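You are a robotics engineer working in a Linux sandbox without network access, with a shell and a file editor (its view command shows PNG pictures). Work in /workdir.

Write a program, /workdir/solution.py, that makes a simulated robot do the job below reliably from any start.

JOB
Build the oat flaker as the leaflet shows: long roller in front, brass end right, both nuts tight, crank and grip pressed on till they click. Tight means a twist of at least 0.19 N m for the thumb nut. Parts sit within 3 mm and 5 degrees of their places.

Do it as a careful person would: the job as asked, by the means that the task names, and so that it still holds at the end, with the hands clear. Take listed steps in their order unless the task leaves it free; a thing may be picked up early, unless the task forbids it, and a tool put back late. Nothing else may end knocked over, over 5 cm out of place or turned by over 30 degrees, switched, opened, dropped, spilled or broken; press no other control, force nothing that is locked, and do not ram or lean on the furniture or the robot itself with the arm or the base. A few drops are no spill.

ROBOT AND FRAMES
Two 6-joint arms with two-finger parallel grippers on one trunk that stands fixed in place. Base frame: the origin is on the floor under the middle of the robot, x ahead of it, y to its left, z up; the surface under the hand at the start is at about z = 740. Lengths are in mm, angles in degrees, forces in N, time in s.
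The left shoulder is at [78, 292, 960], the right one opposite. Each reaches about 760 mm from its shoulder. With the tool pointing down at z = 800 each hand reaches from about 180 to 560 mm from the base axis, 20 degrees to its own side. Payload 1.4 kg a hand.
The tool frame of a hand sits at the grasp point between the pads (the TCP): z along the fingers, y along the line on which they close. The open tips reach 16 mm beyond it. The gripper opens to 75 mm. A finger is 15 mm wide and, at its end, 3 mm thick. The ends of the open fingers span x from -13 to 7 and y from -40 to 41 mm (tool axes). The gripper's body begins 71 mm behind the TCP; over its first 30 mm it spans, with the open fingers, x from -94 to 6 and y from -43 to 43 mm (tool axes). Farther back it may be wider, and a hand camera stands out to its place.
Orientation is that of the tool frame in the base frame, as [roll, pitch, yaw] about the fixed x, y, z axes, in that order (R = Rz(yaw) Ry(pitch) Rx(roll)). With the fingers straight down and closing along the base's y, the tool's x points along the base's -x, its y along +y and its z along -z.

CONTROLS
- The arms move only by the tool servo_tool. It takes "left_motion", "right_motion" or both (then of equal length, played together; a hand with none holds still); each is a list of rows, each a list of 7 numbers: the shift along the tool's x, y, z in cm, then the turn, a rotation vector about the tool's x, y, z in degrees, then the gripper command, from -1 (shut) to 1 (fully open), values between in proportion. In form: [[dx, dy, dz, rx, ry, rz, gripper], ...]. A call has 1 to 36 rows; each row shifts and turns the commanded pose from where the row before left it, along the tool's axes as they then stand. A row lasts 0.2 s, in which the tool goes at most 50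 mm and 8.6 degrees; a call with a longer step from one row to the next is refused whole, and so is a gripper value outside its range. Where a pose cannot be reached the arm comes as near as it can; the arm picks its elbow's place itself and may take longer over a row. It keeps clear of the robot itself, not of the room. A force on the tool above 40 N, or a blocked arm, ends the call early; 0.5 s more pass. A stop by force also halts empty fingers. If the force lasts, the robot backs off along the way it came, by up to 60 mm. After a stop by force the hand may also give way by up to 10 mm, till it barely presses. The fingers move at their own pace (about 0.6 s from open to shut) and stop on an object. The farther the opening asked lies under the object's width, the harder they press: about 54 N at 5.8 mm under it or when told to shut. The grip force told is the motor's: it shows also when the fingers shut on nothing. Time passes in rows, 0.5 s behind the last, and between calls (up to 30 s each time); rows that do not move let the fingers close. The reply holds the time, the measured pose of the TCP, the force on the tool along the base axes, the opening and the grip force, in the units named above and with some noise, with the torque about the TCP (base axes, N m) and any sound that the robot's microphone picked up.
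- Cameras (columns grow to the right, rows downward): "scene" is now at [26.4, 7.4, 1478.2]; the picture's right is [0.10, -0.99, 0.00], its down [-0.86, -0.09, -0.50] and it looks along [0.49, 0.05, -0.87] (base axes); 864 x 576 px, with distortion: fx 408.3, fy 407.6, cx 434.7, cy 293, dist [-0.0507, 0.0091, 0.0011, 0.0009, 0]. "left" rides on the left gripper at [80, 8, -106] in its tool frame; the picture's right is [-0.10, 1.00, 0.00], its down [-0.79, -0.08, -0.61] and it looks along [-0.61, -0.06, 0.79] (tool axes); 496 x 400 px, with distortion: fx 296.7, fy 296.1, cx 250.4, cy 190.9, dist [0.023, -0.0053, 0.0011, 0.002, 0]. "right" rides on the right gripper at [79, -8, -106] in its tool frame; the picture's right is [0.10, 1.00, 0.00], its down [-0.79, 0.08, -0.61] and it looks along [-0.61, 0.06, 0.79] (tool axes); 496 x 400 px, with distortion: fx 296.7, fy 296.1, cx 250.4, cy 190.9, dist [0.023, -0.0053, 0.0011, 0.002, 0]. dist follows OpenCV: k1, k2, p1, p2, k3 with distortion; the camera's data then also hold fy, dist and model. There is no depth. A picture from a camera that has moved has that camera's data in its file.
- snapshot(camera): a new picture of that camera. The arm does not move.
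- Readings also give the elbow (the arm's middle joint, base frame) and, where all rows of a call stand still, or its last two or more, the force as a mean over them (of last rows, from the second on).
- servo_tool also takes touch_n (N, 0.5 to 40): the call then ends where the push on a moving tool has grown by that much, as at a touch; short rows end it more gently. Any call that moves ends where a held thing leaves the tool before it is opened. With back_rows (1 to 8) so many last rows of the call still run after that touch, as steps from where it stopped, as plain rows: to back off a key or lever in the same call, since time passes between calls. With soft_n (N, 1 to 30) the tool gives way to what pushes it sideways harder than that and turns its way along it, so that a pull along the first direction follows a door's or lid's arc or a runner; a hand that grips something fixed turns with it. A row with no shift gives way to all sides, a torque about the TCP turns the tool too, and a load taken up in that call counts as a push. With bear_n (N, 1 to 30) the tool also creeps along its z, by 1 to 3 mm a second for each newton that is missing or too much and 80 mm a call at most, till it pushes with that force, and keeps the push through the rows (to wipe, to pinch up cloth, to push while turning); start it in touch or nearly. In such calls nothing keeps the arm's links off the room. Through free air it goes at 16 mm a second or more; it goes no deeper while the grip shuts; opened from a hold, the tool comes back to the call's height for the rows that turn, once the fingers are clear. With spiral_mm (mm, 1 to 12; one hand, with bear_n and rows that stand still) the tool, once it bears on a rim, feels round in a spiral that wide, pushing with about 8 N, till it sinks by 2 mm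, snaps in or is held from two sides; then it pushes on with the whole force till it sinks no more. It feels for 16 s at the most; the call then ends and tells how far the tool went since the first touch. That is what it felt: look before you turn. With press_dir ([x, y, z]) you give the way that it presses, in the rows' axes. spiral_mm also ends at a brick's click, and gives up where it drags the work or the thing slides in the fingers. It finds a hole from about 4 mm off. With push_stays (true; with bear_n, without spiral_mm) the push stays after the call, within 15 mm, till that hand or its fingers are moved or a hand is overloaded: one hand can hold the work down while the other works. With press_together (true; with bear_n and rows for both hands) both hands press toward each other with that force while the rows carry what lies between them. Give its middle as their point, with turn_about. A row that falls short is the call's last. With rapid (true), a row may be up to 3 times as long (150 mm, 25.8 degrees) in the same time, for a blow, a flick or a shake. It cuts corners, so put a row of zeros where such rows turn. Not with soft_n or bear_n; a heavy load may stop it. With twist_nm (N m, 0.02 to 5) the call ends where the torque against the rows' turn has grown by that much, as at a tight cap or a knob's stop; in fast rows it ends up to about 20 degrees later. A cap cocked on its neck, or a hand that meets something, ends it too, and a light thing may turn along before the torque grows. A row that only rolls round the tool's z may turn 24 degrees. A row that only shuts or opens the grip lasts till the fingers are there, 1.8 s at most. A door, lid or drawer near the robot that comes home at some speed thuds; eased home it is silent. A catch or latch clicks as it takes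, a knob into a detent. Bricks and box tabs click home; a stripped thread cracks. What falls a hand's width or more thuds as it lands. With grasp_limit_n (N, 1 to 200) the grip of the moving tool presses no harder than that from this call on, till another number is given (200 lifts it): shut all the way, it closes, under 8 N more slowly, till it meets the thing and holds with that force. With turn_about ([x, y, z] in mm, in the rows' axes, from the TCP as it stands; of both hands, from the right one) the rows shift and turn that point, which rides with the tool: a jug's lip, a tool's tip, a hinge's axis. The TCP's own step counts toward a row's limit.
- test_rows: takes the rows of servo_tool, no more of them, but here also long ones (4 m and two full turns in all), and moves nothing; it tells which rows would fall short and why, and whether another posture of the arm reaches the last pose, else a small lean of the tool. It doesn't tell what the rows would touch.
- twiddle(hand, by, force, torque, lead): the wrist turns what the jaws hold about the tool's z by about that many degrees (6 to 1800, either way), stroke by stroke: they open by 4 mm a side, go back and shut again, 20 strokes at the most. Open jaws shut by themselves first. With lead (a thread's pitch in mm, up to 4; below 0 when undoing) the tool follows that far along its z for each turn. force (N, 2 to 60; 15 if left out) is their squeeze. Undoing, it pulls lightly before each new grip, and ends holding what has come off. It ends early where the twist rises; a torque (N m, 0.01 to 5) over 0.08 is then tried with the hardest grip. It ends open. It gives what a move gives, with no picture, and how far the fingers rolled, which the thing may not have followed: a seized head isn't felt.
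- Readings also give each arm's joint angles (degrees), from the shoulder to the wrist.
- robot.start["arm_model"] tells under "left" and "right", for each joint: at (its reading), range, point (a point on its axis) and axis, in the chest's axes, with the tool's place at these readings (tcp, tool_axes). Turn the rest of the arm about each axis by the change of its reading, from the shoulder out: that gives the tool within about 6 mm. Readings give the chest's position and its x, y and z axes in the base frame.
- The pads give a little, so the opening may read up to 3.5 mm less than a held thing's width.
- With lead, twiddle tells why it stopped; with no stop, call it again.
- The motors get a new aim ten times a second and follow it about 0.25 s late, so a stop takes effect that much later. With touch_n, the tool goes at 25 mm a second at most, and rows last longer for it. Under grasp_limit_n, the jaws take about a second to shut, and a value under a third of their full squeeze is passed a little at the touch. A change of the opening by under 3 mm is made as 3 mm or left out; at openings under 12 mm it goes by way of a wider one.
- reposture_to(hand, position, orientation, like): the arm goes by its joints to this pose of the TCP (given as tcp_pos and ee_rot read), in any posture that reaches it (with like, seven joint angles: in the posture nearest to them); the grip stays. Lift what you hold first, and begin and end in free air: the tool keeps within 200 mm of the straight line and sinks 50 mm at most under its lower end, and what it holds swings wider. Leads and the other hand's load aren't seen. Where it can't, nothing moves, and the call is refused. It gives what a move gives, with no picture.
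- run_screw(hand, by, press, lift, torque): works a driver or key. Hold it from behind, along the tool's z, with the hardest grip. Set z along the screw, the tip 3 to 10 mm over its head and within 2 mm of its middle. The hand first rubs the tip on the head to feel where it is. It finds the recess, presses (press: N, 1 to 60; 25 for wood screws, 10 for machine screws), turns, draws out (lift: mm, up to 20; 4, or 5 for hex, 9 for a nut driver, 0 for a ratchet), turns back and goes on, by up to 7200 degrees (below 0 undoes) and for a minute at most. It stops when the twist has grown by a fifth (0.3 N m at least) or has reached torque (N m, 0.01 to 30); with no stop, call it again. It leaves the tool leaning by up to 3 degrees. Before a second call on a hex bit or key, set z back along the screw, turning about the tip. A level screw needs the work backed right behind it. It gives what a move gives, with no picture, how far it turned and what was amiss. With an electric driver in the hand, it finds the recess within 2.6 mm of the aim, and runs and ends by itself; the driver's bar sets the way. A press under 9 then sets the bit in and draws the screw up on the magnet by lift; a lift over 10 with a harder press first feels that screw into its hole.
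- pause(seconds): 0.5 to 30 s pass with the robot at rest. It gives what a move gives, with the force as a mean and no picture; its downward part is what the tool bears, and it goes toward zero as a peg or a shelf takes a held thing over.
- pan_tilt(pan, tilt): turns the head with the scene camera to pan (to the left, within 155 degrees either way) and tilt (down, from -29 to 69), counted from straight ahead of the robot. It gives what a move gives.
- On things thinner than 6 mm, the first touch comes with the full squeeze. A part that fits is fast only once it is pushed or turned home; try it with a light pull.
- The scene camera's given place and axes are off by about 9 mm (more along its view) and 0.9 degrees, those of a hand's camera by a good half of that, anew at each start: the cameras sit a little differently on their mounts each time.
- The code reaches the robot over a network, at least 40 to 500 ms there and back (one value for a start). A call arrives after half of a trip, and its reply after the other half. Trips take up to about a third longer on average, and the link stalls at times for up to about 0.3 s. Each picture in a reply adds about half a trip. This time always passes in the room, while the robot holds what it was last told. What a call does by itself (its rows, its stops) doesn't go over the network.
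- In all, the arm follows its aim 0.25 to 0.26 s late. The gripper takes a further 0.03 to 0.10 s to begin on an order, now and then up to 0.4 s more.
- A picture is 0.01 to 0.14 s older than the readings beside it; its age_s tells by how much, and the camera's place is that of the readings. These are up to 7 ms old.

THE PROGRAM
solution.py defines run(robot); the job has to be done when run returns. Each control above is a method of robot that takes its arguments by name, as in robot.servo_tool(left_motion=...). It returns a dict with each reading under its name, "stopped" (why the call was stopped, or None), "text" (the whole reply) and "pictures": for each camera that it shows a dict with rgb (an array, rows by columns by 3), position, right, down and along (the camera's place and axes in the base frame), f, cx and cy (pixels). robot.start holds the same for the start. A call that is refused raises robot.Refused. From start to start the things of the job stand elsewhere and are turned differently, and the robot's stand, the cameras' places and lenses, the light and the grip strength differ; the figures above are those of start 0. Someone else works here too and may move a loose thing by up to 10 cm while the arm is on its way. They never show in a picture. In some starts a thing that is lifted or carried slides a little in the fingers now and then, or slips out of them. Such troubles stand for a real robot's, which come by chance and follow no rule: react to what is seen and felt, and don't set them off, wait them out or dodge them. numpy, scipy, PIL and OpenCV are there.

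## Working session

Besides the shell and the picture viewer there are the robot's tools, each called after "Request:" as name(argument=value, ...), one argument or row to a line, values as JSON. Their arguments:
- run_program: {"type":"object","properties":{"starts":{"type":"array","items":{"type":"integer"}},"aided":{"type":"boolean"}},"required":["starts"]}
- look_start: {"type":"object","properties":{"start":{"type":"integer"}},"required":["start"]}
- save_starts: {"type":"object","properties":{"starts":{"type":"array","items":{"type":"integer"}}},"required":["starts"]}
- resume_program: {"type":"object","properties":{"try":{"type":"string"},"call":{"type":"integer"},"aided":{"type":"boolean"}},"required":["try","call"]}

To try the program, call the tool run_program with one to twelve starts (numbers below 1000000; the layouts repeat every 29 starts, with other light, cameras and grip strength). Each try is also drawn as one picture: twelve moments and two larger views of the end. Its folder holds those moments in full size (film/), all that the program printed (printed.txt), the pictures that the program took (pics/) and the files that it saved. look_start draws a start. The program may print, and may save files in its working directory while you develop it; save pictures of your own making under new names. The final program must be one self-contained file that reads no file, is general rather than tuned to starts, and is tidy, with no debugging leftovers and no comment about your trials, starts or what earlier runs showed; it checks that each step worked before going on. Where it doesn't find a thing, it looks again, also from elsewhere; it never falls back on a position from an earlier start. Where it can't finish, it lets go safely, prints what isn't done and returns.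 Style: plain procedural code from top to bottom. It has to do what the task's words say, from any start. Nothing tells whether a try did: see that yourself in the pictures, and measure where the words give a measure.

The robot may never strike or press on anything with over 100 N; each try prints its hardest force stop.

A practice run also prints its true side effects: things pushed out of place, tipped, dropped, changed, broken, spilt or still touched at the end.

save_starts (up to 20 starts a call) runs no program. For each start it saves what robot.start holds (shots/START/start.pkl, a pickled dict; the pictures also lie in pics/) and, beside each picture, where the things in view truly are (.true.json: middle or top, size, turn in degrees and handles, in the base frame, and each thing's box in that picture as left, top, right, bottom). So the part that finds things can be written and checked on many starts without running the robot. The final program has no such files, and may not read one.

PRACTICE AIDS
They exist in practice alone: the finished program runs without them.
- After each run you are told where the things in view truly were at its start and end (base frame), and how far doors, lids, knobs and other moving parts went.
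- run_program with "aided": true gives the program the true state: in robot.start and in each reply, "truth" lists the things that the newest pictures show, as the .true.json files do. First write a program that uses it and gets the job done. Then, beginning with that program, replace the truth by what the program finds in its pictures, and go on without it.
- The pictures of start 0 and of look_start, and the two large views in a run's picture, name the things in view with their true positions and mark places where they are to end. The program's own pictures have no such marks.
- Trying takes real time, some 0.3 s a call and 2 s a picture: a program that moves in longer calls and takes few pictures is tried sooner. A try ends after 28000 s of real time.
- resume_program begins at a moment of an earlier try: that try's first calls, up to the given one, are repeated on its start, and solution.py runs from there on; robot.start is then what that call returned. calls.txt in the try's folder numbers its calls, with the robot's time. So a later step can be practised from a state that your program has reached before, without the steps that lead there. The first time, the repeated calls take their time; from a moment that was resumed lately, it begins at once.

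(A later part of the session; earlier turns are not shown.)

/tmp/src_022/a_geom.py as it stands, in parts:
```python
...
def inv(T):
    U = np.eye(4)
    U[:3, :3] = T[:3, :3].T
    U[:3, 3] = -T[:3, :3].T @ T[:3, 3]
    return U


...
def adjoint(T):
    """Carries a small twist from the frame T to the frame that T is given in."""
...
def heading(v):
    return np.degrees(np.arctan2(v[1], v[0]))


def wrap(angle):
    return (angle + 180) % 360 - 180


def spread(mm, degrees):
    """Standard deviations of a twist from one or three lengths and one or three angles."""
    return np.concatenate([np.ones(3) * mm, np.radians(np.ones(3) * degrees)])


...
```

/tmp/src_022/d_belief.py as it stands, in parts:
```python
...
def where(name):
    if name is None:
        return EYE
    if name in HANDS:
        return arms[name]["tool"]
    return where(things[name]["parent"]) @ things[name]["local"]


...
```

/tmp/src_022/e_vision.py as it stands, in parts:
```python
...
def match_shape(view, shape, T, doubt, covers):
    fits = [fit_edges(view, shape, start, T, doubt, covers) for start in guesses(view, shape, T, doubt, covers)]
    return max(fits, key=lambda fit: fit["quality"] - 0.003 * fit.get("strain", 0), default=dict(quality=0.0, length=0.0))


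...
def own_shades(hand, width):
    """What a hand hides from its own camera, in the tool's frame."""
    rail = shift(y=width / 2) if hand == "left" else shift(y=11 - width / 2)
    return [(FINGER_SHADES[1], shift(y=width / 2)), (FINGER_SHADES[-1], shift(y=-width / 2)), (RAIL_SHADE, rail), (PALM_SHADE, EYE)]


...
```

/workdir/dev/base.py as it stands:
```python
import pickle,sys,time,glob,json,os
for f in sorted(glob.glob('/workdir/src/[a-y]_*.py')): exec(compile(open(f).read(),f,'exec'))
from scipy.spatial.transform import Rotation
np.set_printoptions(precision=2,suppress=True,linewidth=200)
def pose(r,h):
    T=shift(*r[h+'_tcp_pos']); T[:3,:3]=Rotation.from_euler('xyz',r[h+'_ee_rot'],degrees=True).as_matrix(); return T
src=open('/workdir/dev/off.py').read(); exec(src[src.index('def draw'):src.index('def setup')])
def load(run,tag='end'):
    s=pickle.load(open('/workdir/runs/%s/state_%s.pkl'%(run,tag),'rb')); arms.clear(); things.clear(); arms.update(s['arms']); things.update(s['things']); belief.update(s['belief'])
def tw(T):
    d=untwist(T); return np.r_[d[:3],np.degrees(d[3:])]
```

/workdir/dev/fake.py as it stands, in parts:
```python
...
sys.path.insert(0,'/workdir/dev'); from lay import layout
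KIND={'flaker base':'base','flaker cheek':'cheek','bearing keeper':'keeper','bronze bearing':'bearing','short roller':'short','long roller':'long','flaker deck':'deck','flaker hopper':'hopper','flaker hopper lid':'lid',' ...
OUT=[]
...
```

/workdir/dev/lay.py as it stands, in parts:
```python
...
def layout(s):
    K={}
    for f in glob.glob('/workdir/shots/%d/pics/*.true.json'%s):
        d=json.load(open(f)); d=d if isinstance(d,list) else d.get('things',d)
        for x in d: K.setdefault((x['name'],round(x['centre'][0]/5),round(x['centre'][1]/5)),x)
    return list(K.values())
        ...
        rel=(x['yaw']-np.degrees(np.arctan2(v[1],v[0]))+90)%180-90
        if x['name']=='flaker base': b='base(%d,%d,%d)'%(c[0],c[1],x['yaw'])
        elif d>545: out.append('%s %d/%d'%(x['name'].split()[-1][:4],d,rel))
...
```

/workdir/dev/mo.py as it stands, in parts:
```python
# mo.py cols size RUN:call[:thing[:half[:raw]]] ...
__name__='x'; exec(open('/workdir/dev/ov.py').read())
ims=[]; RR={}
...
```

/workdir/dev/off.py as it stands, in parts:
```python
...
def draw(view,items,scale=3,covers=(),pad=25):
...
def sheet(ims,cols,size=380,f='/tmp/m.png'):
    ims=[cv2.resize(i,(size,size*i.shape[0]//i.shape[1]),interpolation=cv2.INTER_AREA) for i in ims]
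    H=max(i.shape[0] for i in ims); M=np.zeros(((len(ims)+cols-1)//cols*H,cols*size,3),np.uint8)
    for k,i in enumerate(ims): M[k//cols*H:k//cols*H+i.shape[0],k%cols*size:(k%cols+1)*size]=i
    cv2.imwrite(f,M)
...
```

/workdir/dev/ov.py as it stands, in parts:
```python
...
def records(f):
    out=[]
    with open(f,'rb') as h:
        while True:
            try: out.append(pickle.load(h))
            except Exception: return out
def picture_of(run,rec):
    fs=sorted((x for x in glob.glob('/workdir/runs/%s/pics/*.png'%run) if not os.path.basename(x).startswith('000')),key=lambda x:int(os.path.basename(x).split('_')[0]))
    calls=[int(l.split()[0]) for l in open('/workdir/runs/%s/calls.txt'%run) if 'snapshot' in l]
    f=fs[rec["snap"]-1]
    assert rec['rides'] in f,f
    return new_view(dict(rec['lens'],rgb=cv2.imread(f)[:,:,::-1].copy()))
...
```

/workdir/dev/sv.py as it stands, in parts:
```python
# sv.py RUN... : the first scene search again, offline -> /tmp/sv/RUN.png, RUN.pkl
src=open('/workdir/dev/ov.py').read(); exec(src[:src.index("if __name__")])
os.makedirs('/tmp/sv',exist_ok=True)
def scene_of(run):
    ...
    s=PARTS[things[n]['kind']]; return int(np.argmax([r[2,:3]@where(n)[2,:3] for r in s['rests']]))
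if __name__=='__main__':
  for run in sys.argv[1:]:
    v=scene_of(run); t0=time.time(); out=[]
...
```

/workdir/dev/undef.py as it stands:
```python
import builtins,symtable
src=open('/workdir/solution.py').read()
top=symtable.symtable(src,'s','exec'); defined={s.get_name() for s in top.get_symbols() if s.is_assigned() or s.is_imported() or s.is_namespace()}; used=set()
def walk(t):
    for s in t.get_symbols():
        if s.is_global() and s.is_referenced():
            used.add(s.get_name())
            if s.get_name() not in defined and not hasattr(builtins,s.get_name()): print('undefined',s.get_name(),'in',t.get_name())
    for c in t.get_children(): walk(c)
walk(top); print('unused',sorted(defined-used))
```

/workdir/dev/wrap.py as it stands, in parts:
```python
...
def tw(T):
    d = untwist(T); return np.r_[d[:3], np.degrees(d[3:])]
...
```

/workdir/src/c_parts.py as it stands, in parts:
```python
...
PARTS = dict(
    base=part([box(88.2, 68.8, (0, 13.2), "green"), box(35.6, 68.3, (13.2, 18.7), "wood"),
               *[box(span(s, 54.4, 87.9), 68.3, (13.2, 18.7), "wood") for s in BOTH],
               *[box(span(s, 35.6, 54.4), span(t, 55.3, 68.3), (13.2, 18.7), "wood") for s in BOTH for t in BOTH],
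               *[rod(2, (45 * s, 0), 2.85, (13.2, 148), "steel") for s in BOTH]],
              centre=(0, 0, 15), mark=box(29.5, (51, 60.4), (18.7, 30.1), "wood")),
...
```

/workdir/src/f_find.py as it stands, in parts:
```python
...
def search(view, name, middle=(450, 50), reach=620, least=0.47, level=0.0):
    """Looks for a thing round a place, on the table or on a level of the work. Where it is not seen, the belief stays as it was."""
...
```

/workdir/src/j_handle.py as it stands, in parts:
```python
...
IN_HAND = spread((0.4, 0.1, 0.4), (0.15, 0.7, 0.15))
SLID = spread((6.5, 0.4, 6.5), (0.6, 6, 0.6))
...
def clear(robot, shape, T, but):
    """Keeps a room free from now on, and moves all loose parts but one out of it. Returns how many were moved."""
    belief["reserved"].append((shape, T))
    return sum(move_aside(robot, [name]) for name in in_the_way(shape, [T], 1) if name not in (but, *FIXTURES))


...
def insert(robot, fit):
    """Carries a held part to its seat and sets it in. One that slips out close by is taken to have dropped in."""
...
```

```bash
cd /workdir && export OMP_NUM_THREADS=1 OPENBLAS_NUM_THREADS=1; cat dev/lay.py; cat > /tmp/mk.py <<'EOF'
src=open('/workdir/dev/sv.py').read(); exec(src[:src.index("if __name__=='__main__':\n  for run")])
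sys.path.insert(0,'/workdir/dev'); from lay import layout
M=[]
log=lambda *a:M.append(' '.join(map(str,a[1:])))
for run in sys.argv[1:]:
    v=scene_of(run); M.clear(); s=int(run.split('start')[1])
    for n in ('base','long'): search(v,n,least=dict(base=0.35).get(n,0.47))
    L={x['name']:x for x in layout(s%29)}
    print(run,M,'base err %.0f'%wrap(heading(where('base')[:3,0])-L['flaker base']['yaw']) if 'flaker base' in L else '', 'long err %.0f'%wrap(heading(where('long')[:3,0])-L['long roller']['yaw']-90) if 'long roller' in L else '',flush=True)
EOF
sleep 120; python3 /tmp/mk.py $(ls runs | grep -E "^02[012]_"); cat /tmp/a.txt /tmp/b.txt | grep -E "FAIL|Trace|Error" ; cat /tmp/a.txt /tmp/b.txt | wc -l
```

```text
import json,glob,numpy as np
def layout(s):
    K={}
    for f in glob.glob('/workdir/shots/%d/pics/*.true.json'%s):
        d=json.load(open(f)); d=d if isinstance(d,list) else d.get('things',d)
        for x in d: K.setdefault((x['name'],round(x['centre'][0]/5),round(x['centre'][1]/5)),x)
    return list(K.values())
if __name__=='__main__':
  for s in range(29):
    L=layout(s); out=[]
    for x in L:
        c=x['centre']; sd=1 if c[1]>0 else -1; v=np.array([c[0]-60,c[1]-300*sd]); d=np.hypot(*v)
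        rel=(x['yaw']-np.degrees(np.arctan2(v[1],v[0]))+90)%180-90
        if x['name']=='flaker base': b='base(%d,%d,%d)'%(c[0],c[1],x['yaw'])
        elif d>545: out.append('%s %d/%d'%(x['name'].split()[-1][:4],d,rel))
    print(s,len(L),b,' | '.join(sorted(out)))
020_start0 ['base 0.78 0.09', 'long 0.74 0.22'] base err -0 long err -0
020_start1 ['base 0.81 0.08', 'long 0.59 0.23'] base err -0 long err -0
020_start12 ['base 0.78 0.07', 'long 0.65 0.22'] base err -0 long err 1
020_start20 ['base 0.83 0.05', 'long 0.62 0.19'] base err 0 long err 0
020_start22 ['base 0.82 0.06', 'long 0.67 0.22'] base err 0 long err -0
020_start23 ['base 0.90 0.09', 'long 0.81 0.45'] base err 0 long err 1
020_start6 ['base 0.77 0.07', 'long 0.67 0.27'] base err 0 long err 1
020_start9 ['base 0.85 0.08', 'long 0.71 0.13'] base err -0 long err 1
021_start14 ['base 0.05 0.81', 'long 0.58 0.28'] base err 0 long err -1
021_start15 ['base 0.79 0.09', 'long 0.78 0.18'] base err 1 long err -1
021_start16 ['base 0.84 0.08', 'long 0.66 0.24'] base err 0 long err -0
021_start17 ['base 0.63 0.14', 'long 0.62 0.12'] base err 1 long err 1
021_start18 ['base 0.82 0.09', 'long 0.78 0.26'] base err -0 long err -0
021_start19 ['base 0.84 0.07', 'long 0.72 0.22'] base err 1 long err 1
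021_start21 ['base 0.85 0.15', 'long 0.66 0.21'] base err 0 long err 0
021_start24 ['base 0.80 0.07', 'long 0.67 0.27'] base err 0 long err 1
021_start25 ['base 0.77 0.08', 'long 0.70 0.24'] base err -1 long err 0
021_start26 ['base 0.74 0.06', 'long 0.71 0.21'] base err 1 long err 1
021_start27 ['base 0.84 0.11', 'long 0.76 0.23'] base err -1 long err -1
021_start28 ['base 0.84 0.08', 'long 0.67 0.23'] base err -1 long err 0
022_start32 ['base 0.75 0.13', 'long 0.68 0.14'] base err 0 long err 0
022_start33 ['base 0.86 0.07', 'long 0.60 0.22'] base err -0 long err 0
022_start34 ['base 0.78 0.17', 'long 0.75 0.18'] base err -0 long err -1
022_start36 ['base 0.80 0.26', 'long 0.82 0.20'] base err 1 long err 1
022_start37 ['base 0.85 0.21', 'long 0.80 0.18'] base err 0 long err 1
022_start42 ['base 0.78 0.06', 'long 0.65 0.24'] base err -1 long err 1
022_start45 ['base 0.81 0.07', 'long 0.70 0.18'] base err -0 long err 0
022_start46 ['base 0.82 0.15', 'long 0.76 0.27'] base err 1 long err 1
022_start47 ['base 0.08 0.82', 'long 0.80 0.30'] base err -0 long err -1
022_start56 ['base 0.84 0.10', 'long 0.64 0.24'] base err 1 long err 1
022_start57 ['base 0.79 0.09', 'long 0.25 0.60'] base err 0 long err 1
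022_start60 ['base 0.78 0.08', 'long 0.65 0.18'] base err 1 long err 2
29
```

```bash
cd /workdir && cat dev/ov.py; cat src/e_vision.py
```

```text
# ov.py RUN cols size call[:focus[:pad]] ... -> /tmp/m.png  (overlay of the belief after each look)
exec(open('/workdir/dev/base.py').read())
def records(f):
    out=[]
    with open(f,'rb') as h:
        while True:
            try: out.append(pickle.load(h))
            except Exception: return out
def picture_of(run,rec):
    fs=sorted((x for x in glob.glob('/workdir/runs/%s/pics/*.png'%run) if not os.path.basename(x).startswith('000')),key=lambda x:int(os.path.basename(x).split('_')[0]))
    calls=[int(l.split()[0]) for l in open('/workdir/runs/%s/calls.txt'%run) if 'snapshot' in l]
    f=fs[rec["snap"]-1]
    assert rec['rides'] in f,f
    return new_view(dict(rec['lens'],rgb=cv2.imread(f)[:,:,::-1].copy()))
if __name__=='__main__':
    run=sys.argv[1]; R={r['call']:r for r in records('/workdir/runs/%s/looks.pkl'%run)}; ims=[]
    for a in sys.argv[4:]:
        a=a.split(':'); r=R[min(R,key=lambda c:abs(c-int(a[0])))]; v=picture_of(run,r); h=r['rides']
        cov=[(s,inv(r['mount'])@U) for s,U in own_shades(h,r['width'][h])] if h!='scene' else []
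        items=[(PARTS[k],T) for n,(k,T,p) in r['things'].items()] if 'raw' not in a else []
        im=draw(v,items,3,cov,pad=None)
        if len(a)>1 and a[1] not in('','raw'):
            k,T,_=r['things'][a[1].replace('_',' ')]; c=pixels(v,apply(T,PARTS[k]['mid']))*3; half=int(a[2])*3 if len(a)>2 else 300
            if h!='scene': c=np.array(im.shape[1::-1])-c
            im=cv2.copyMakeBorder(im,1500,1500,1500,1500,cv2.BORDER_CONSTANT)[int(c[1])+1500-half:int(c[1])+1500+half,int(c[0])+1500-half:int(c[0])+1500+half].copy()
        cv2.putText(im,str(r['call']),(5,im.shape[0]//14),0,im.shape[0]/450,(255,0,255),2); ims.append(im)
    sheet(ims,int(sys.argv[2]),int(sys.argv[3]))


# ------------------------------------------------------------------ matching shapes to pictures

def camera_place(picture):
    u, _, v = np.linalg.svd(np.array([picture["right"], picture["down"], picture["along"]]).T)
    T = shift(*picture["position"])
    T[:3, :3] = u @ v
    return T


def pixels(view, Q):
    z = np.maximum(Q[..., 2], 1.0)
    x, y = Q[..., 0] / z, Q[..., 1] / z
    k1, k2, p1, p2 = view["dist"][:4]
    r = np.minimum(x * x + y * y, 2.5)
    gain = 1 + k1 * r + k2 * r * r
    return np.stack([view["f"] * (x * gain + 2 * p1 * x * y + p2 * (r + 2 * x * x)) + view["cx"],
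                     view["fy"] * (y * gain + p1 * (r + 2 * y * y) + 2 * p2 * x * y) + view["cy"]], -1)


def hidden(shape, T, Q):
    """Which points Q, in the camera's frame, lie behind the shape at pose T."""
    out = np.zeros(len(Q), bool)
    middle = apply(T, shape["mid"])
    share = np.clip(Q @ middle / (Q * Q).sum(1), 0, 1)
    near = np.linalg.norm(Q * share[:, None] - middle, axis=1) < shape["radius"]
    if near.any():
        planes = shape["planes"]
        ahead = planes[:, :, :3] @ (T[:3, :3].T @ T[:3, 3]) - planes[:, :, 3] - 0.2
        pace = planes[:, :, :3] @ (Q[near] @ T[:3, :3]).T
        share = ahead[:, :, None] / np.where(np.abs(pace) < 1e-9, 1e-9, pace)
        enters = np.where(pace <= -1e-9, share, 0).max(1)
        leaves = np.where(pace > -1e-9, share, 1).min(1)
        out[near] = (np.maximum(enters, 0) < np.minimum(leaves, 1)).any(0)
    return out


def in_sight(view, Q, chosen, covers):
    """Of the chosen points, those that are in the picture and not covered."""
    uv = pixels(view, Q)
    height, width = view["rgb"].shape[:2]
    chosen = np.flatnonzero(chosen & (Q[:, 2] > 20) & (uv > 2).all(1) & (uv < (width - 3, height - 3)).all(1))
    for shape, T in covers:
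        if len(chosen):
            chosen = chosen[~hidden(shape, T, Q[chosen])]
    return chosen, uv[chosen]


def seen_edges(view, shape, T, covers):
    """The edge points of a shape that show: index, pixel, normal in the picture and length in pixels."""
    edge, R = shape["edge"], T[:3, :3]
    Q = apply(T, edge[:, :3])
    outline = (edge[:, 6:9] @ R.T * Q).sum(1) * (edge[:, 9:12] @ R.T * Q).sum(1) < 0
    index, uv = in_sight(view, Q, outline | (edge[:, 12] == 0), [(shape, T), *covers])
    along = (pixels(view, Q[index] + 0.1 * edge[index, 3:6] @ R.T) - uv) * 10
    scale = np.linalg.norm(along, axis=1) + 1e-9
    return index, uv, along[:, ::-1] * (-1, 1) / scale[:, None], scale * edge[index, 13]


def seen_skin(view, shape, T, covers):
    """The face points of a shape that show: index, pixel and area in pixels."""
    Q = apply(T, shape["skin"])
    facing = -(shape["normals"] @ T[:3, :3].T * Q).sum(1)
    index, uv = in_sight(view, Q, facing > 0, [(shape, T), *covers])
    return index, uv, shape["patch"] * view["f"] ** 2 * facing[index] / Q[index, 2] ** 3


def edge_slope(view, T, P, normal):
    """How far edge points move along their normals in the picture when the shape is twisted."""
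    Q = apply(T, P)
    pull = normal * (view["f"], view["fy"]) / Q[:, 2:]
    pull = np.c_[pull, -(pull * Q[:, :2]).sum(1) / Q[:, 2]] @ T[:3, :3]
    return np.c_[pull, np.cross(P, pull)]


def edge_peaks(view, uv, normal, reach):
    """Places and strengths of the steps in brightness or colour along each normal."""
    s = np.arange(-reach - 1, reach + 1.01, 0.5)
    line = 0
    for aside in (-1.2, 0, 1.2):
        at = (uv[:, None] + s[:, None] * normal[:, None] + aside * (normal[:, ::-1] * (1, -1))[:, None]).astype(np.float32)
        line = line + cv2.remap(view["tone"], at[..., 0], at[..., 1], cv2.INTER_LINEAR, borderMode=cv2.BORDER_REPLICATE) / 3
    line = np.exp(line)
    step = np.linalg.norm(line[:, 2:] - line[:, :-2], axis=2)
    before, here, after = step[:, :-2], step[:, 1:-1], step[:, 2:]
    peak = (here > before) & (here >= after)
    contrast = (here / line[:, 2:-2].mean(2)) ** 2
    return (s[2:-2] + 0.25 * peak * (before - after) / np.minimum(before - 2 * here + after, -1e-6),
            peak * contrast / (contrast + 0.06 ** 2))


def fit_edges(view, shape, T, expected, doubt, covers, widths=(3, 2, 1)):
    """Draws a shape onto the edges of the picture, held near its expected pose by the covariance `doubt`."""
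    hold = np.linalg.inv(doubt + np.diag(spread(0.1, 0.05) ** 2))
    for width in widths:
        index, uv, normal, length = seen_edges(view, shape, T, covers)
        if length.sum() < 25:
            return dict(pose=T, quality=0.0, length=0.0)
        place, strength = edge_peaks(view, uv, normal, int(2.5 * width + 1))
        P, share, rows = shape["edge"][index, :3], np.minimum(length / 6, 1), np.arange(len(index))
        for narrow in (width, 0.8 * width, 0.65 * width):
            miss = place - ((pixels(view, apply(T, P)) - uv) * normal).sum(1)[:, None]
            match = strength * np.exp(-0.5 * (miss / narrow) ** 2)
            miss, match = miss[rows, match.argmax(1)], match.max(1)
            slope = edge_slope(view, T, P, normal)
            weight = match * share / max(narrow, 0.7) ** 2
            info, pull = slope.T @ (slope * weight[:, None]), slope.T @ (weight * miss)
            step = np.linalg.solve(info + hold, pull - hold @ untwist(inv(expected) @ T))
            T = T @ twist(step)
    off = untwist(inv(expected) @ T)
    return dict(pose=T, quality=match @ share / share.sum(), length=length.sum(), info=info,
                pull=pull - info @ step + info @ off, strain=off @ hold @ off)


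def edge_map(view, blur):
    """Edge strength for each of 12 directions of the normal, flattened."""
    if ("edges", blur) not in view:
        gx, gy = (cv2.Sobel(view["tone"], cv2.CV_32F, k, 1 - k, scale=1 / 8) for k in (1, 0))
        xx, yy, xy = (gx * gx).sum(2), (gy * gy).sum(2), (gx * gy).sum(2)
        layers = []
        for a in np.arange(12) * np.pi / 12:
            power = np.maximum(np.cos(a) ** 2 * xx + np.sin(a) ** 2 * yy + np.sin(2 * a) * xy, 0)
            layer = np.sqrt(power) / (np.sqrt(power) + 0.08) * (power / (xx + yy + 1e-9)) ** 4
            layer = cv2.dilate(layer.astype(np.float32), np.ones((2 * int(blur) - 1,) * 2, np.uint8))
            layers.append(cv2.GaussianBlur(layer, (0, 0), 0.8 * blur))
        view["edges", blur] = np.array(layers)
    return view["edges", blur]


def thinned(weights, most):
    return np.searchsorted(np.cumsum(weights), (np.arange(most) + 0.5) / most * weights.sum())


def direction(normal):
    return np.round(np.arctan2(normal[:, 1], normal[:, 0]) * 12 / np.pi).astype(int) % 12


def look_up(maps, layer, uv):
    at = np.round(uv).astype(int)
    return maps[layer, np.clip(at[..., 1], 0, maps.shape[1] - 1), np.clip(at[..., 0], 0, maps.shape[2] - 1)]


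def guesses(view, shape, T, doubt, covers, count=4):
    """The poses within the doubt about T whose edges match the picture best."""
    index, uv, normal, length = seen_edges(view, shape, T, covers)
    if length.sum() < 25:
        return []
    few = thinned(length, 120)
    P, normal = shape["edge"][index[few], :3], normal[few]
    root = np.linalg.cholesky(doubt + np.diag(spread(0.01, 0.01) ** 2))
    _, sizes, ways = np.linalg.svd(edge_slope(view, T, P, normal) @ root / np.sqrt(len(P)), full_matrices=False)
    if sizes[0] < 0.8:
        return [T]
    pitch = 1.5
    while np.prod(2 * np.floor(3.2 * sizes / pitch) + 1) > 30000:
        pitch *= 1.15
    grid = np.array(list(itertools.product(*[np.arange(-int(3.2 * s / pitch), int(3.2 * s / pitch) + 1) * pitch / s for s in sizes])))
    grid = grid[(grid ** 2).sum(1) < 14]
    steps = grid @ ways @ root.T
    turned = np.cross(steps[:, None, 3:], P)
    Q = apply(T, P + steps[:, None, :3] + turned + np.cross(steps[:, None, 3:], turned) / 2)
    score = look_up(edge_map(view, 1 if pitch < 2.5 else 2 if pitch < 5 else 3), direction(normal), pixels(view, Q)).mean(1)
    score -= 0.002 * (grid ** 2).sum(1)
    found = []
    while len(found) < count and score.max() > 0:
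        best = score.argmax()
        found.append(T @ twist(steps[best]))
        score[np.linalg.norm((grid - grid[best]) * sizes, axis=1) < 2 * pitch] = 0
    return found


def match_shape(view, shape, T, doubt, covers):
    fits = [fit_edges(view, shape, start, T, doubt, covers) for start in guesses(view, shape, T, doubt, covers)]
    return max(fits, key=lambda fit: fit["quality"] - 0.003 * fit.get("strain", 0), default=dict(quality=0.0, length=0.0))


def take_fit(fit, slope):
    """Feeds a fit into the filter; `slope` belongs to the pose that the fit was held to."""
    sizes, ways = np.linalg.eigh(fit["info"])
    root = (ways * np.sqrt(np.maximum(sizes, 1e-9))).T
    noise = 2 * np.eye(6) + root @ np.diag(spread(0.15, 0.1) ** 2) @ root.T
    learn(root @ slope, np.linalg.solve(root.T, fit["pull"]), noise)


FINGER_OUTLINE = np.array([[4.43, 24.97, -60.0], [8.61, 23.29, -55.11], [7.74, 6.65, -12.86], [6.55, 2.5, 15.94],
                           [5.79, -0.03, 15.97], [-4.84, -0.03, 15.98], [-18.23, -0.11, 0.09],
                           [-36.24, 1.11, -19.99], [-54.53, 2.05, -41.99]])


def finger_edges(width):
    rows = []
    for side in (-1, 1):
        line = FINGER_OUTLINE * (1, side, 1) + (0, side * width / 2, 0)
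        for a, b, n in zip(line, line[1:], (3, 14, 10, 2, 4, 5, 6, 6)):
            rows += [[*(a + (b - a) * (k + 0.5) / n), *(b - a) / np.linalg.norm(b - a), *[0] * 7, 3] for k in range(n)]
    return dict(edge=np.array(rows), mid=np.zeros(3), radius=0)


def find_mount(view, hand, width):
    """The place of a hand's camera, from the outline of the fingers in its picture."""
    fit = match_shape(view, finger_edges(width), inv(MOUNT[hand]), np.diag(spread((4, 4, 6), 0.3) ** 2), [])
    return inv(fit["pose"]) if fit["quality"] > 0.45 else None


FINGER_SHADES = {side: hull_of([solid([(x, side * y, z) for z, back, front, thick in cut for x in (back, front) for y in (-0.6, thick)])
                                for cut in (((17, -5.5, 7.3, 3.5), (-13, -31, 8.7, 7.7)),
                                            ((-13, -31, 8.7, 7.7), (-55, -68, 9.5, 24.5), (-66, -94, 9.5, 26)))]) for side in (1, -1)}
RAIL_SHADE = hull_of([box((-20, 9.5), (-38, 27), (-80, -62))])
PALM_SHADE = hull_of([box((-94, -2), 48, (-110, -70))])


def own_shades(hand, width):
    """What a hand hides from its own camera, in the tool's frame."""
    rail = shift(y=width / 2) if hand == "left" else shift(y=11 - width / 2)
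    return [(FINGER_SHADES[1], shift(y=width / 2)), (FINGER_SHADES[-1], shift(y=-width / 2)), (RAIL_SHADE, rail), (PALM_SHADE, EYE)]


def new_view(picture):
    return dict(picture, tone=cv2.GaussianBlur(np.log(picture["rgb"].astype(np.float32) + 30), (0, 0), 0.6))
```

```bash
cd /workdir && cat src/d_belief.py; W=170 bash dev/lg.sh 022_start42 296 345 | head -70
```

```text
# ------------------------------------------------------------------ what is known, and how well
# One Kalman filter holds the errors of both arms, the place of the scene camera and the pose of every thing.
# An arm's errors: six joint offsets, the sag of three joints, twists at the tool and at the foot, and a
# twist that changes as the arm moves.

WANDER = spread(0.6, 0.15)
ARM_SPREAD = np.concatenate([np.radians([0.4, 0.4, 0.3, 1.9, 1.3, 1.9]), np.radians([0.4, 0.3, 0.4]), spread(1.0, 0.25),
                             spread((7.5, 1.5, 1.2), (0.25, 0.4, 0.3)), WANDER])
ARM_USUAL = np.zeros(27)
ARM_USUAL[[1, 3, 17, 19]] = np.radians(0.9), np.radians(-0.5), 1.3, np.radians(-1.0)

arms = {}
things = {}
belief = dict(cov=np.zeros((0, 0)), white={}, phantoms=[])


def new_block(sd):
    n = len(belief["cov"])
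    belief["cov"] = np.pad(belief["cov"], (0, len(sd)))
    belief["cov"][n:, n:] = np.diag(sd ** 2)
    return slice(n, n + len(sd))


def add_thing(name, kind):
    things[name] = dict(kind=kind, parent=None, local=EYE, found=False, placed=False, fell=False, vouched=False, examined=False,
                        out=None, block=new_block(spread(1, 1)))


def true_pose(hand, reading):
    """Where the tool really is for a reading, and how that depends on the arm's errors."""
    error = arms[hand]["error"]
    q = joints_for(hand, reading)
    frames = chain(hand, q)
    out = np.array([np.cos(np.radians(q[0])), np.sin(np.radians(q[0])), 0]) / 1000
    weight = apply(reading, (-35, 0, -110))
    load = np.array([(weight - frames[j][:3, 3]) @ out for j in (1, 2, 3)]) * (1.6, 1.6, 1.0)
    load[0] += (frames[2][:3, 3] - frames[1][:3, 3]) @ out
    bent = chain(hand, q + np.degrees(error[:6] + np.r_[0, error[6:9] * load, 0, 0]))
    foot = shoulder(hand)
    tool = bent[-1] @ inv(frames[-1]) @ reading @ twist(error[9:15] + error[21:])
    back = inv(tool)
    joints = np.array([adjoint(back @ F)[:, 3 + axis] for F, axis in zip(bent, JOINT_AXES)]).T
    slope = np.hstack([joints, joints[:, 1:4] * load, np.eye(6), adjoint(back @ foot), np.eye(6)])
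    return foot @ twist(error[15:21]) @ inv(foot) @ tool, slope


def reading_for(hand, goal):
    reading = goal
    for _ in range(4):
        reading = reading @ inv(true_pose(hand, reading)[0]) @ goal
    return reading


def estimate(name):
    """The pose of a thing or a hand, and how it depends on all that is estimated."""
    slope = np.zeros((6, len(belief["cov"])))
    if name is None:
        return EYE, slope
    if name in HANDS:
        T, slope[:, arms[name]["block"]] = true_pose(name, arms[name]["reading"])
        return T, slope
    thing = things[name]
    T, slope = estimate(thing["parent"])
    slope = adjoint(inv(thing["local"])) @ slope
    slope[:, thing["block"]] += np.eye(6)
    return T @ thing["local"], slope


def where(name):
    if name is None:
        return EYE
    if name in HANDS:
        return arms[name]["tool"]
    return where(things[name]["parent"]) @ things[name]["local"]


def relative(name, to):
    """The pose of one thing in another's frame, and its slope."""
    (A, slope_a), (B, slope_b) = estimate(to), estimate(name)
    T = inv(A) @ B
    return T, slope_b - adjoint(inv(T)) @ slope_a


def loosen(name, sd, axes=EYE):
    """Adds doubt to a thing's pose; `axes` is the frame of `sd` within the thing."""
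    block = things[name]["block"]
    belief["cov"][block, block] += adjoint(axes) @ np.diag(sd ** 2) @ adjoint(axes).T


def put(name, parent, local, sd, axes=EYE):
    """Forgets where a thing was and sets it anew."""
    thing = things[name]
    thing.update(parent=parent, local=local)
    belief["cov"][thing["block"], :] = belief["cov"][:, thing["block"]] = 0
    loosen(name, sd, axes)


def upright(T, point):
    """The frame at a point within T that has the room's axes."""
    return inv(T) @ shift(*apply(T, point))


def attach(name, parent):
    """Lets a thing ride on another parent from now on."""
    local, slope = relative(name, parent)
    change = np.eye(len(belief["cov"]))
    change[things[name]["block"]] = slope
    belief["cov"] = change @ belief["cov"] @ change.T
    things[name].update(parent=parent, local=local)


def regauge(name, T):
    """Takes T, in which a thing looks the same, for its pose."""
    thing, cov = things[name], belief["cov"]
    change = inv(where(name)) @ T
    cov[thing["block"], :] = adjoint(inv(change)) @ cov[thing["block"], :]
    cov[:, thing["block"]] = cov[:, thing["block"]] @ adjoint(inv(change)).T
    thing["local"] = thing["local"] @ change


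def root_of(name):
    parent = things[name]["parent"]
    return root_of(parent) if parent in things else name


def learn(slope, miss, noise):
    """The filter's update for a measurement that misses what was expected by `miss`."""
    cov = belief["cov"]
    gain = np.linalg.solve(slope @ cov @ slope.T + noise, slope @ cov).T
    step = gain @ miss
    cov = cov - gain @ slope @ cov
    belief["cov"] = (cov + cov.T) / 2
    for hand, arm in arms.items():
        arm["error"] = arm["error"] + step[arm["block"]]
        arm["tool"] = true_pose(hand, arm["reading"])[0]
    for thing in things.values():
        thing["local"] = thing["local"] @ twist(step[thing["block"]])


def expect(name, local, sd, axes=EYE):
    """Learns that a thing has about this pose on its parent; `axes` is the frame of `sd` within the thing."""
    T, slope = relative(name, things[name]["parent"])
    back = adjoint(inv(axes))
    learn(back @ slope, back @ untwist(inv(T) @ local), np.diag(sd ** 2))


def note_reading(hand, reading):
    arm = arms[hand]
    kept = np.exp(-np.abs(joints_for(hand, reading) - joints_for(hand, arm["reading"])).max() / 40)
    wander = slice(arm["block"].stop - 6, arm["block"].stop)
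    arm["error"][-6:] *= kept
    belief["cov"][wander, :] *= kept
    belief["cov"][:, wander] *= kept
    belief["cov"][wander, wander] += (1 - kept ** 2) * np.diag(WANDER ** 2)
    arm["reading"] = reading
    arm["tool"] = true_pose(hand, reading)[0]
 296 702 find_among bearing 3 cheek 2 ([0. -19. 75.],[0. -19. 78.],[0. -19. 81.],[0. -19. 87.]) 1..0 True 
 296 702 ==== DONE 4 97s
 298 708 ==== STEP 5 bearing
 298 708 take bearing 4 [left g116 open41 cost0.4 way[3. -11. 43.]] [0. 0. 25.]
 298 708 reach_for bearing 4 [left g116 open41 cost0.4 way[3. -11. 43.]] [0. -3. 21.]
 299 712 is_in_place left bearing 4
 300 712 is_in_place True 
 302 719 is_in_place left bearing 4
 303 719 is_in_place True 
 307 725 track bearing 4 False m0.20/q0.29/L627/s2 m0.41/q0.48/L635/s11 moved [0. 0. 0. 0. -0. -0.]
 309 731 track bearing 4 False m0.19/q0.29/L616/s2 m0.30/q0.43/L602/s13 moved [0. -0. 0. 0. 0. 0.]
 310 731 inspect True off [3.7 1.2 52.7] rot [-0.8 -0.4 0.4] F [-2. 2. -1.] 
 311 736 slide_in 
 311 736 line_up 34
 313 739 track bearing 4 False m0.18/q0.30/L617/s2 m0.28/q0.44/L601/s13 moved [0. 0. 0. 0. -0. -0.]
 314 739 inspect True off [0.2 -2.6 48.8] rot [-1.4 0.5 -0.2] F [-2. 1. 9.] 
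 316 744 track bearing 4 False m0.18/q0.31/L614/s2 m0.28/q0.43/L612/s12 moved [-0. 0. -0. -0. 0. 0.]
 317 744 inspect True off [-0.3 -3.2 48.5] rot [-1.5 0.6 -0. ] F [-2. 1. 16.] 
 319 748 track bearing 4 False m0.18/q0.30/L612/s2 m0.27/q0.44/L736/s18 moved [0. 0. 0. -0. -0. 0.]
 320 748 track bearing 4 False m0.41/q0.41/L48/s0 m0.59/q0.60/L41/s2 moved [0. 0. 0. 0. -0. -0.]
 320 748 inspect False off [-1.1 -3.5 48.3] rot [-1.5 0.7 -0. ] F [-3. 1. 22.] 
 322 753 track bearing 4 False m0.18/q0.30/L608/s2 m0.30/q0.46/L742/s17 moved [0. 0. -0. 0. 0. 0.]
 322 753 track cheek 2 False m0.35/q0.36/L871/s4 m0.42/q0.44/L890/s4 moved [0. -0. 0. -0. -0. -0.]
 323 753 inspect True off [-1.4 -2.9 44.5] rot [-1.2 0.6 -0. ] F [-5. 4. 25.] 
 323 753 line_up off [-1.4 -2.9 44.5] rot [-1.2 0.6 -0. ] F [-5. 4. 25.] (5s)
 323 753 slide_on 
 324 757 lead 42..25 off [-0.7 -1.3 41. ] rot [-1.3 0.7 -0.1] F [-8. 5. 32.] 
 325 761 lead 40*16 3.5 1.8 1.2 1 off [-0.3 -0.3 40. ] rot [-0.1 0.2 -0. ] F [-5. 4. 30.] 
 326 765 lead 39*16 5.0 1.8 2.4 1 off [-0.6 -1.2 39.5] rot [-0.1 -0.2 -0. ] F [-2. 2. 31.] 
 328 766 track bearing 4 False m0.19/q0.32/L620/s11 m0.30/q0.44/L613/s15 moved [0. 0. 0. -0. -0. -0.]
 328 766 track cheek 2 False m0.37/q0.39/L883/s5 m0.39/q0.39/L879/s2 moved [-0. -0. 0. -0. 0. -0.]
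 329 766 track bearing 4 False m0.38/q0.38/L53/s0 m0.42/q0.42/L53/s1 moved [0. 0. 0. -0. -0. 0.]
 329 766 inspect False off [-2. -2.1 41.3] rot [-0.5 0.4 -0.1] F [-6. 3. 25.] 
 329 766 slide_on False off [-2. -2.1 41.3] rot [-0.5 0.4 -0.1] F [-6. 3. 25.] 
 330 769 lead 43..49 off [-3.4 -3.3 46. ] rot [-0.8 0.7 0. ] F [-3. 1. 25.] 
 330 769 line_up 34
 332 772 track bearing 4 False m0.22/q0.36/L617/s14 m0.27/q0.42/L627/s10 moved [0. 0. 0. -0. -0. -0.]
 332 772 track cheek 2 False m0.32/q0.35/L892/s10 m0.38/q0.39/L916/s3 moved [-0. -0. 0. 0. 0. -0.]
 333 772 track bearing 4 False m0.38/q0.38/L50/s0 m0.46/q0.46/L57/s1 moved [-0. -0. 0. 0. 0. -0.]
 333 772 inspect False off [-2.8 -1.7 40.3] rot [-0.7 1.2 0. ] F [-4. 2. 28.] 
 335 776 track bearing 4 False m0.25/q0.39/L622/s13 m0.31/q0.47/L625/s10 moved [0. 0. 0. 0. 0. -0.]
 335 776 track cheek 2 False m0.33/q0.36/L891/s9 m0.38/q0.39/L889/s2 moved [-0. 0. 0. -0. 0. -0.]
 336 776 track bearing 4 False m0.41/q0.41/L49/s1 m0.49/q0.49/L56/s1 moved [0. 0. 0. -0. -0. -0.]
 336 776 inspect False off [-3. -2.6 40. ] rot [-0.7 0.8 -0. ] F [-7. 4. 29.] 
 338 780 track bearing 4 False m0.29/q0.42/L617/s13 m0.40/q0.49/L700/s15 moved [0. 0. 0. -0. 0. -0.]
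 338 780 track cheek 2 False m0.27/q0.33/L894/s17 m0.36/q0.37/L929/s3 moved [-0. 0. 0. 0. 0. 0.]
 339 780 inspect True off [-2.9 -2.4 38.8] rot [-1.6 0.7 -0.2] F [-6. 4. 32.] 
 341 785 track bearing 4 False m0.25/q0.40/L610/s12 m0.32/q0.45/L623/s9 moved [0. 0. 0. 0. -0. -0.]
 341 785 track cheek 2 False m0.25/q0.28/L896/s9 m0.33/q0.34/L933/s3 moved [0. -0. 0. 0. -0. 0.]
 342 785 inspect True off [-2.8 -2.8 38.7] rot [-0.9 0.7 -0. ] F [-5. 2. 33.] 
 342 785 line_up off [-2.8 -2.8 38.7] rot [-0.9 0.7 -0. ] F [-5. 2. 33.] (5s)
 342 785 slide_on 
 343 789 CALL servo_tool {} | left joints allow a turn about the tool's z of: [150.0, -90.0] stops so far: 1, the hardest at 40 N stopped in row 10 (left hand): the force
 343 789 MISHAP stopped in row 10 (left hand): the force on the tool passed its limit at 40 N (the readings are from after the stop); the commanded pose is now the measur
 344 790 put_away left
 344 790 set_down bearing 4 [left g116 open41 cost0.4 way[-12. 0. 43.]]
 345 793 CALL servo_tool {} | left joints allow a turn about the tool's z of: [140.0, -100.0] stops so far: 2, the hardest at 43 N stopped in row 13 (left hand): the forc
 345 793 put_away left
 345 793 set_down bearing 4 [left g116 open41 cost0.4 way[-12. 0. 43.]]
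```

```bash
cd /workdir && export OMP_NUM_THREADS=1 OPENBLAS_NUM_THREADS=1; cat > /tmp/sl.py <<'EOF'
src=open('/workdir/dev/ov.py').read(); exec(src[:src.index("if __name__")])
ims=[]
for run,call,name in (('022_start42',307,'bearing 4'),('022_start36',113,None),('022_start42',309,'bearing 4')):
    R={r['call']:r for r in records('/workdir/runs/%s/looks.pkl'%run)}; r=R[min(R,key=lambda c:abs(c-call))]; v=picture_of(run,r); h=r['rides']
    name=name or [n for n,t in r['things'].items() if t[2]==h][0]
    k,T,_=r['things'][name]; shape=PARTS[k]
    cov=[(s,inv(r['mount'])@U) for s,U in own_shades(h,r['width'][h])]
    axes=inv(r['mount']@T)
    for sd in (IN_HAND,6*IN_HAND,SLID):
        t0=time.time(); doubt=adjoint(axes)@np.diag((sd**2+spread(.5,.3)**2))@adjoint(axes).T
        f=match_shape(v,shape,T,doubt,cov)
        print(run,call,name,'q%.2f s%.0f'%(f['quality'],f['strain']),tw(r['mount']@f['pose']@inv(r['mount']@T)),'%.1fs'%(time.time()-t0))
    ims.append(draw(v,[(shape,f['pose'])],3,cov,pad=None))
sheet(ims,3,520)
EOF
python3 /tmp/sl.py
```

```text
022_start42 307 bearing 4 q0.29 s1 [-0.26 -0.11  0.68 -0.04 -0.13 -0.01] 0.1s
022_start42 307 bearing 4 q0.48 s12 [ 1.91 -0.14  8.06  0.09  1.16 -0.16] 0.0s
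022_start42 307 bearing 4 q0.68 s10 [ 4.48 -0.08 17.71  0.72 -5.72 -0.32] 0.1s
022_start36 113 cheek 1 q0.53 s0 [ 0.03 -0.01 -0.14 -0.   -0.05  0.  ] 0.1s
022_start36 113 cheek 1 q0.59 s8 [ 3.99  0.06  4.02 -0.69  5.04  0.84] 0.1s
022_start36 113 cheek 1 q0.76 s8 [ 8.91  0.08 12.19 -0.56  3.8   0.88] 0.2s
022_start42 309 bearing 4 q0.29 s3 [-0.98 -0.18  0.14 -0.   -0.17 -0.04] 0.1s
022_start42 309 bearing 4 q0.43 s14 [ 2.46 -0.17  7.73 -0.24 -7.84 -0.14] 0.0s
022_start42 309 bearing 4 q0.71 s12 [ 3.18 -0.17 22.01  0.13 -0.84 -0.01] 0.1s
```

View /tmp/m.png

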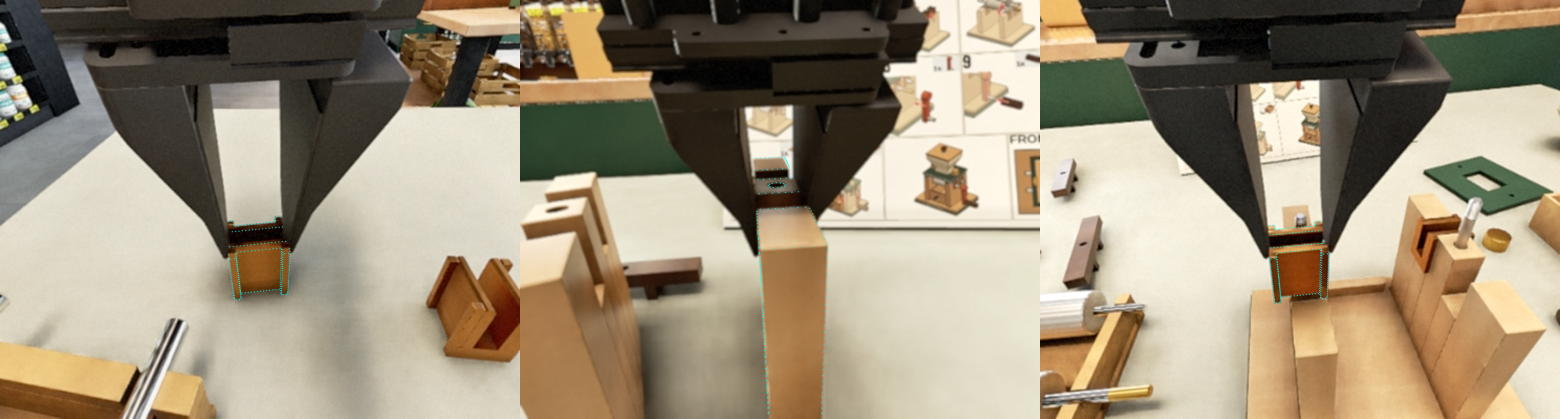

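```bash
cd /workdir && cat dev/build.py && MOST=5 python3 dev/build.py dev && python3 dev/undef.py; python3 -c "import ast;ast.parse(open('/workdir/solution.py').read())"; wc solution.py; rm -rf /tmp/src_023; cp -r src /tmp/src_023
```

```text
# build.py final | build.py dev [last] | build.py resume RUN FIRST [last] ; env AFTER=file defines AFTER(robot)
import sys,glob,os,pickle,zlib,base64
code=''.join(open(f).read() for f in sorted(glob.glob('/workdir/src/[a-y]_*.py')))
if sys.argv[1]!='final':
    state,first,last=None,0,99
    if sys.argv[1]=='resume':
        tag=sys.argv[3]; raw=open('/workdir/runs/%s/state_%s.pkl'%(sys.argv[2],tag if not tag.isdigit() else '%02d'%int(tag)),'rb').read(); state=base64.b85encode(zlib.compress(raw)); first=int(tag) if tag.isdigit() else 0
        print('resume at call',pickle.loads(raw)['calls']); last=int(sys.argv[4]) if len(sys.argv)>4 else 99
    elif len(sys.argv)>2: last=int(sys.argv[2])
    code+=('\nSTATE=%r\nFIRST,LAST=%d,%d\nAFTER=None\nMOST='+os.environ.get('MOST','6')+'\nEXTRA_TRACE=%r\nEXTRA_LEAF=%r\n')%(state,first,last,open('/workdir/dev/trace.txt').readline().split(),open('/workdir/dev/trace.txt').readlines()[1].split())+open('/workdir/dev/wrap.py').read()
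    if os.environ.get('AFTER'): code+=open(os.environ['AFTER']).read()
compile(code,'solution.py','exec'); open('/workdir/solution.py','w').write(code)
unused ['_begin', 'after_tight', 'finger_shape', 'mount_bearing', 'os', 'screw_nut']
  2718  17659 134959 solution.py
```

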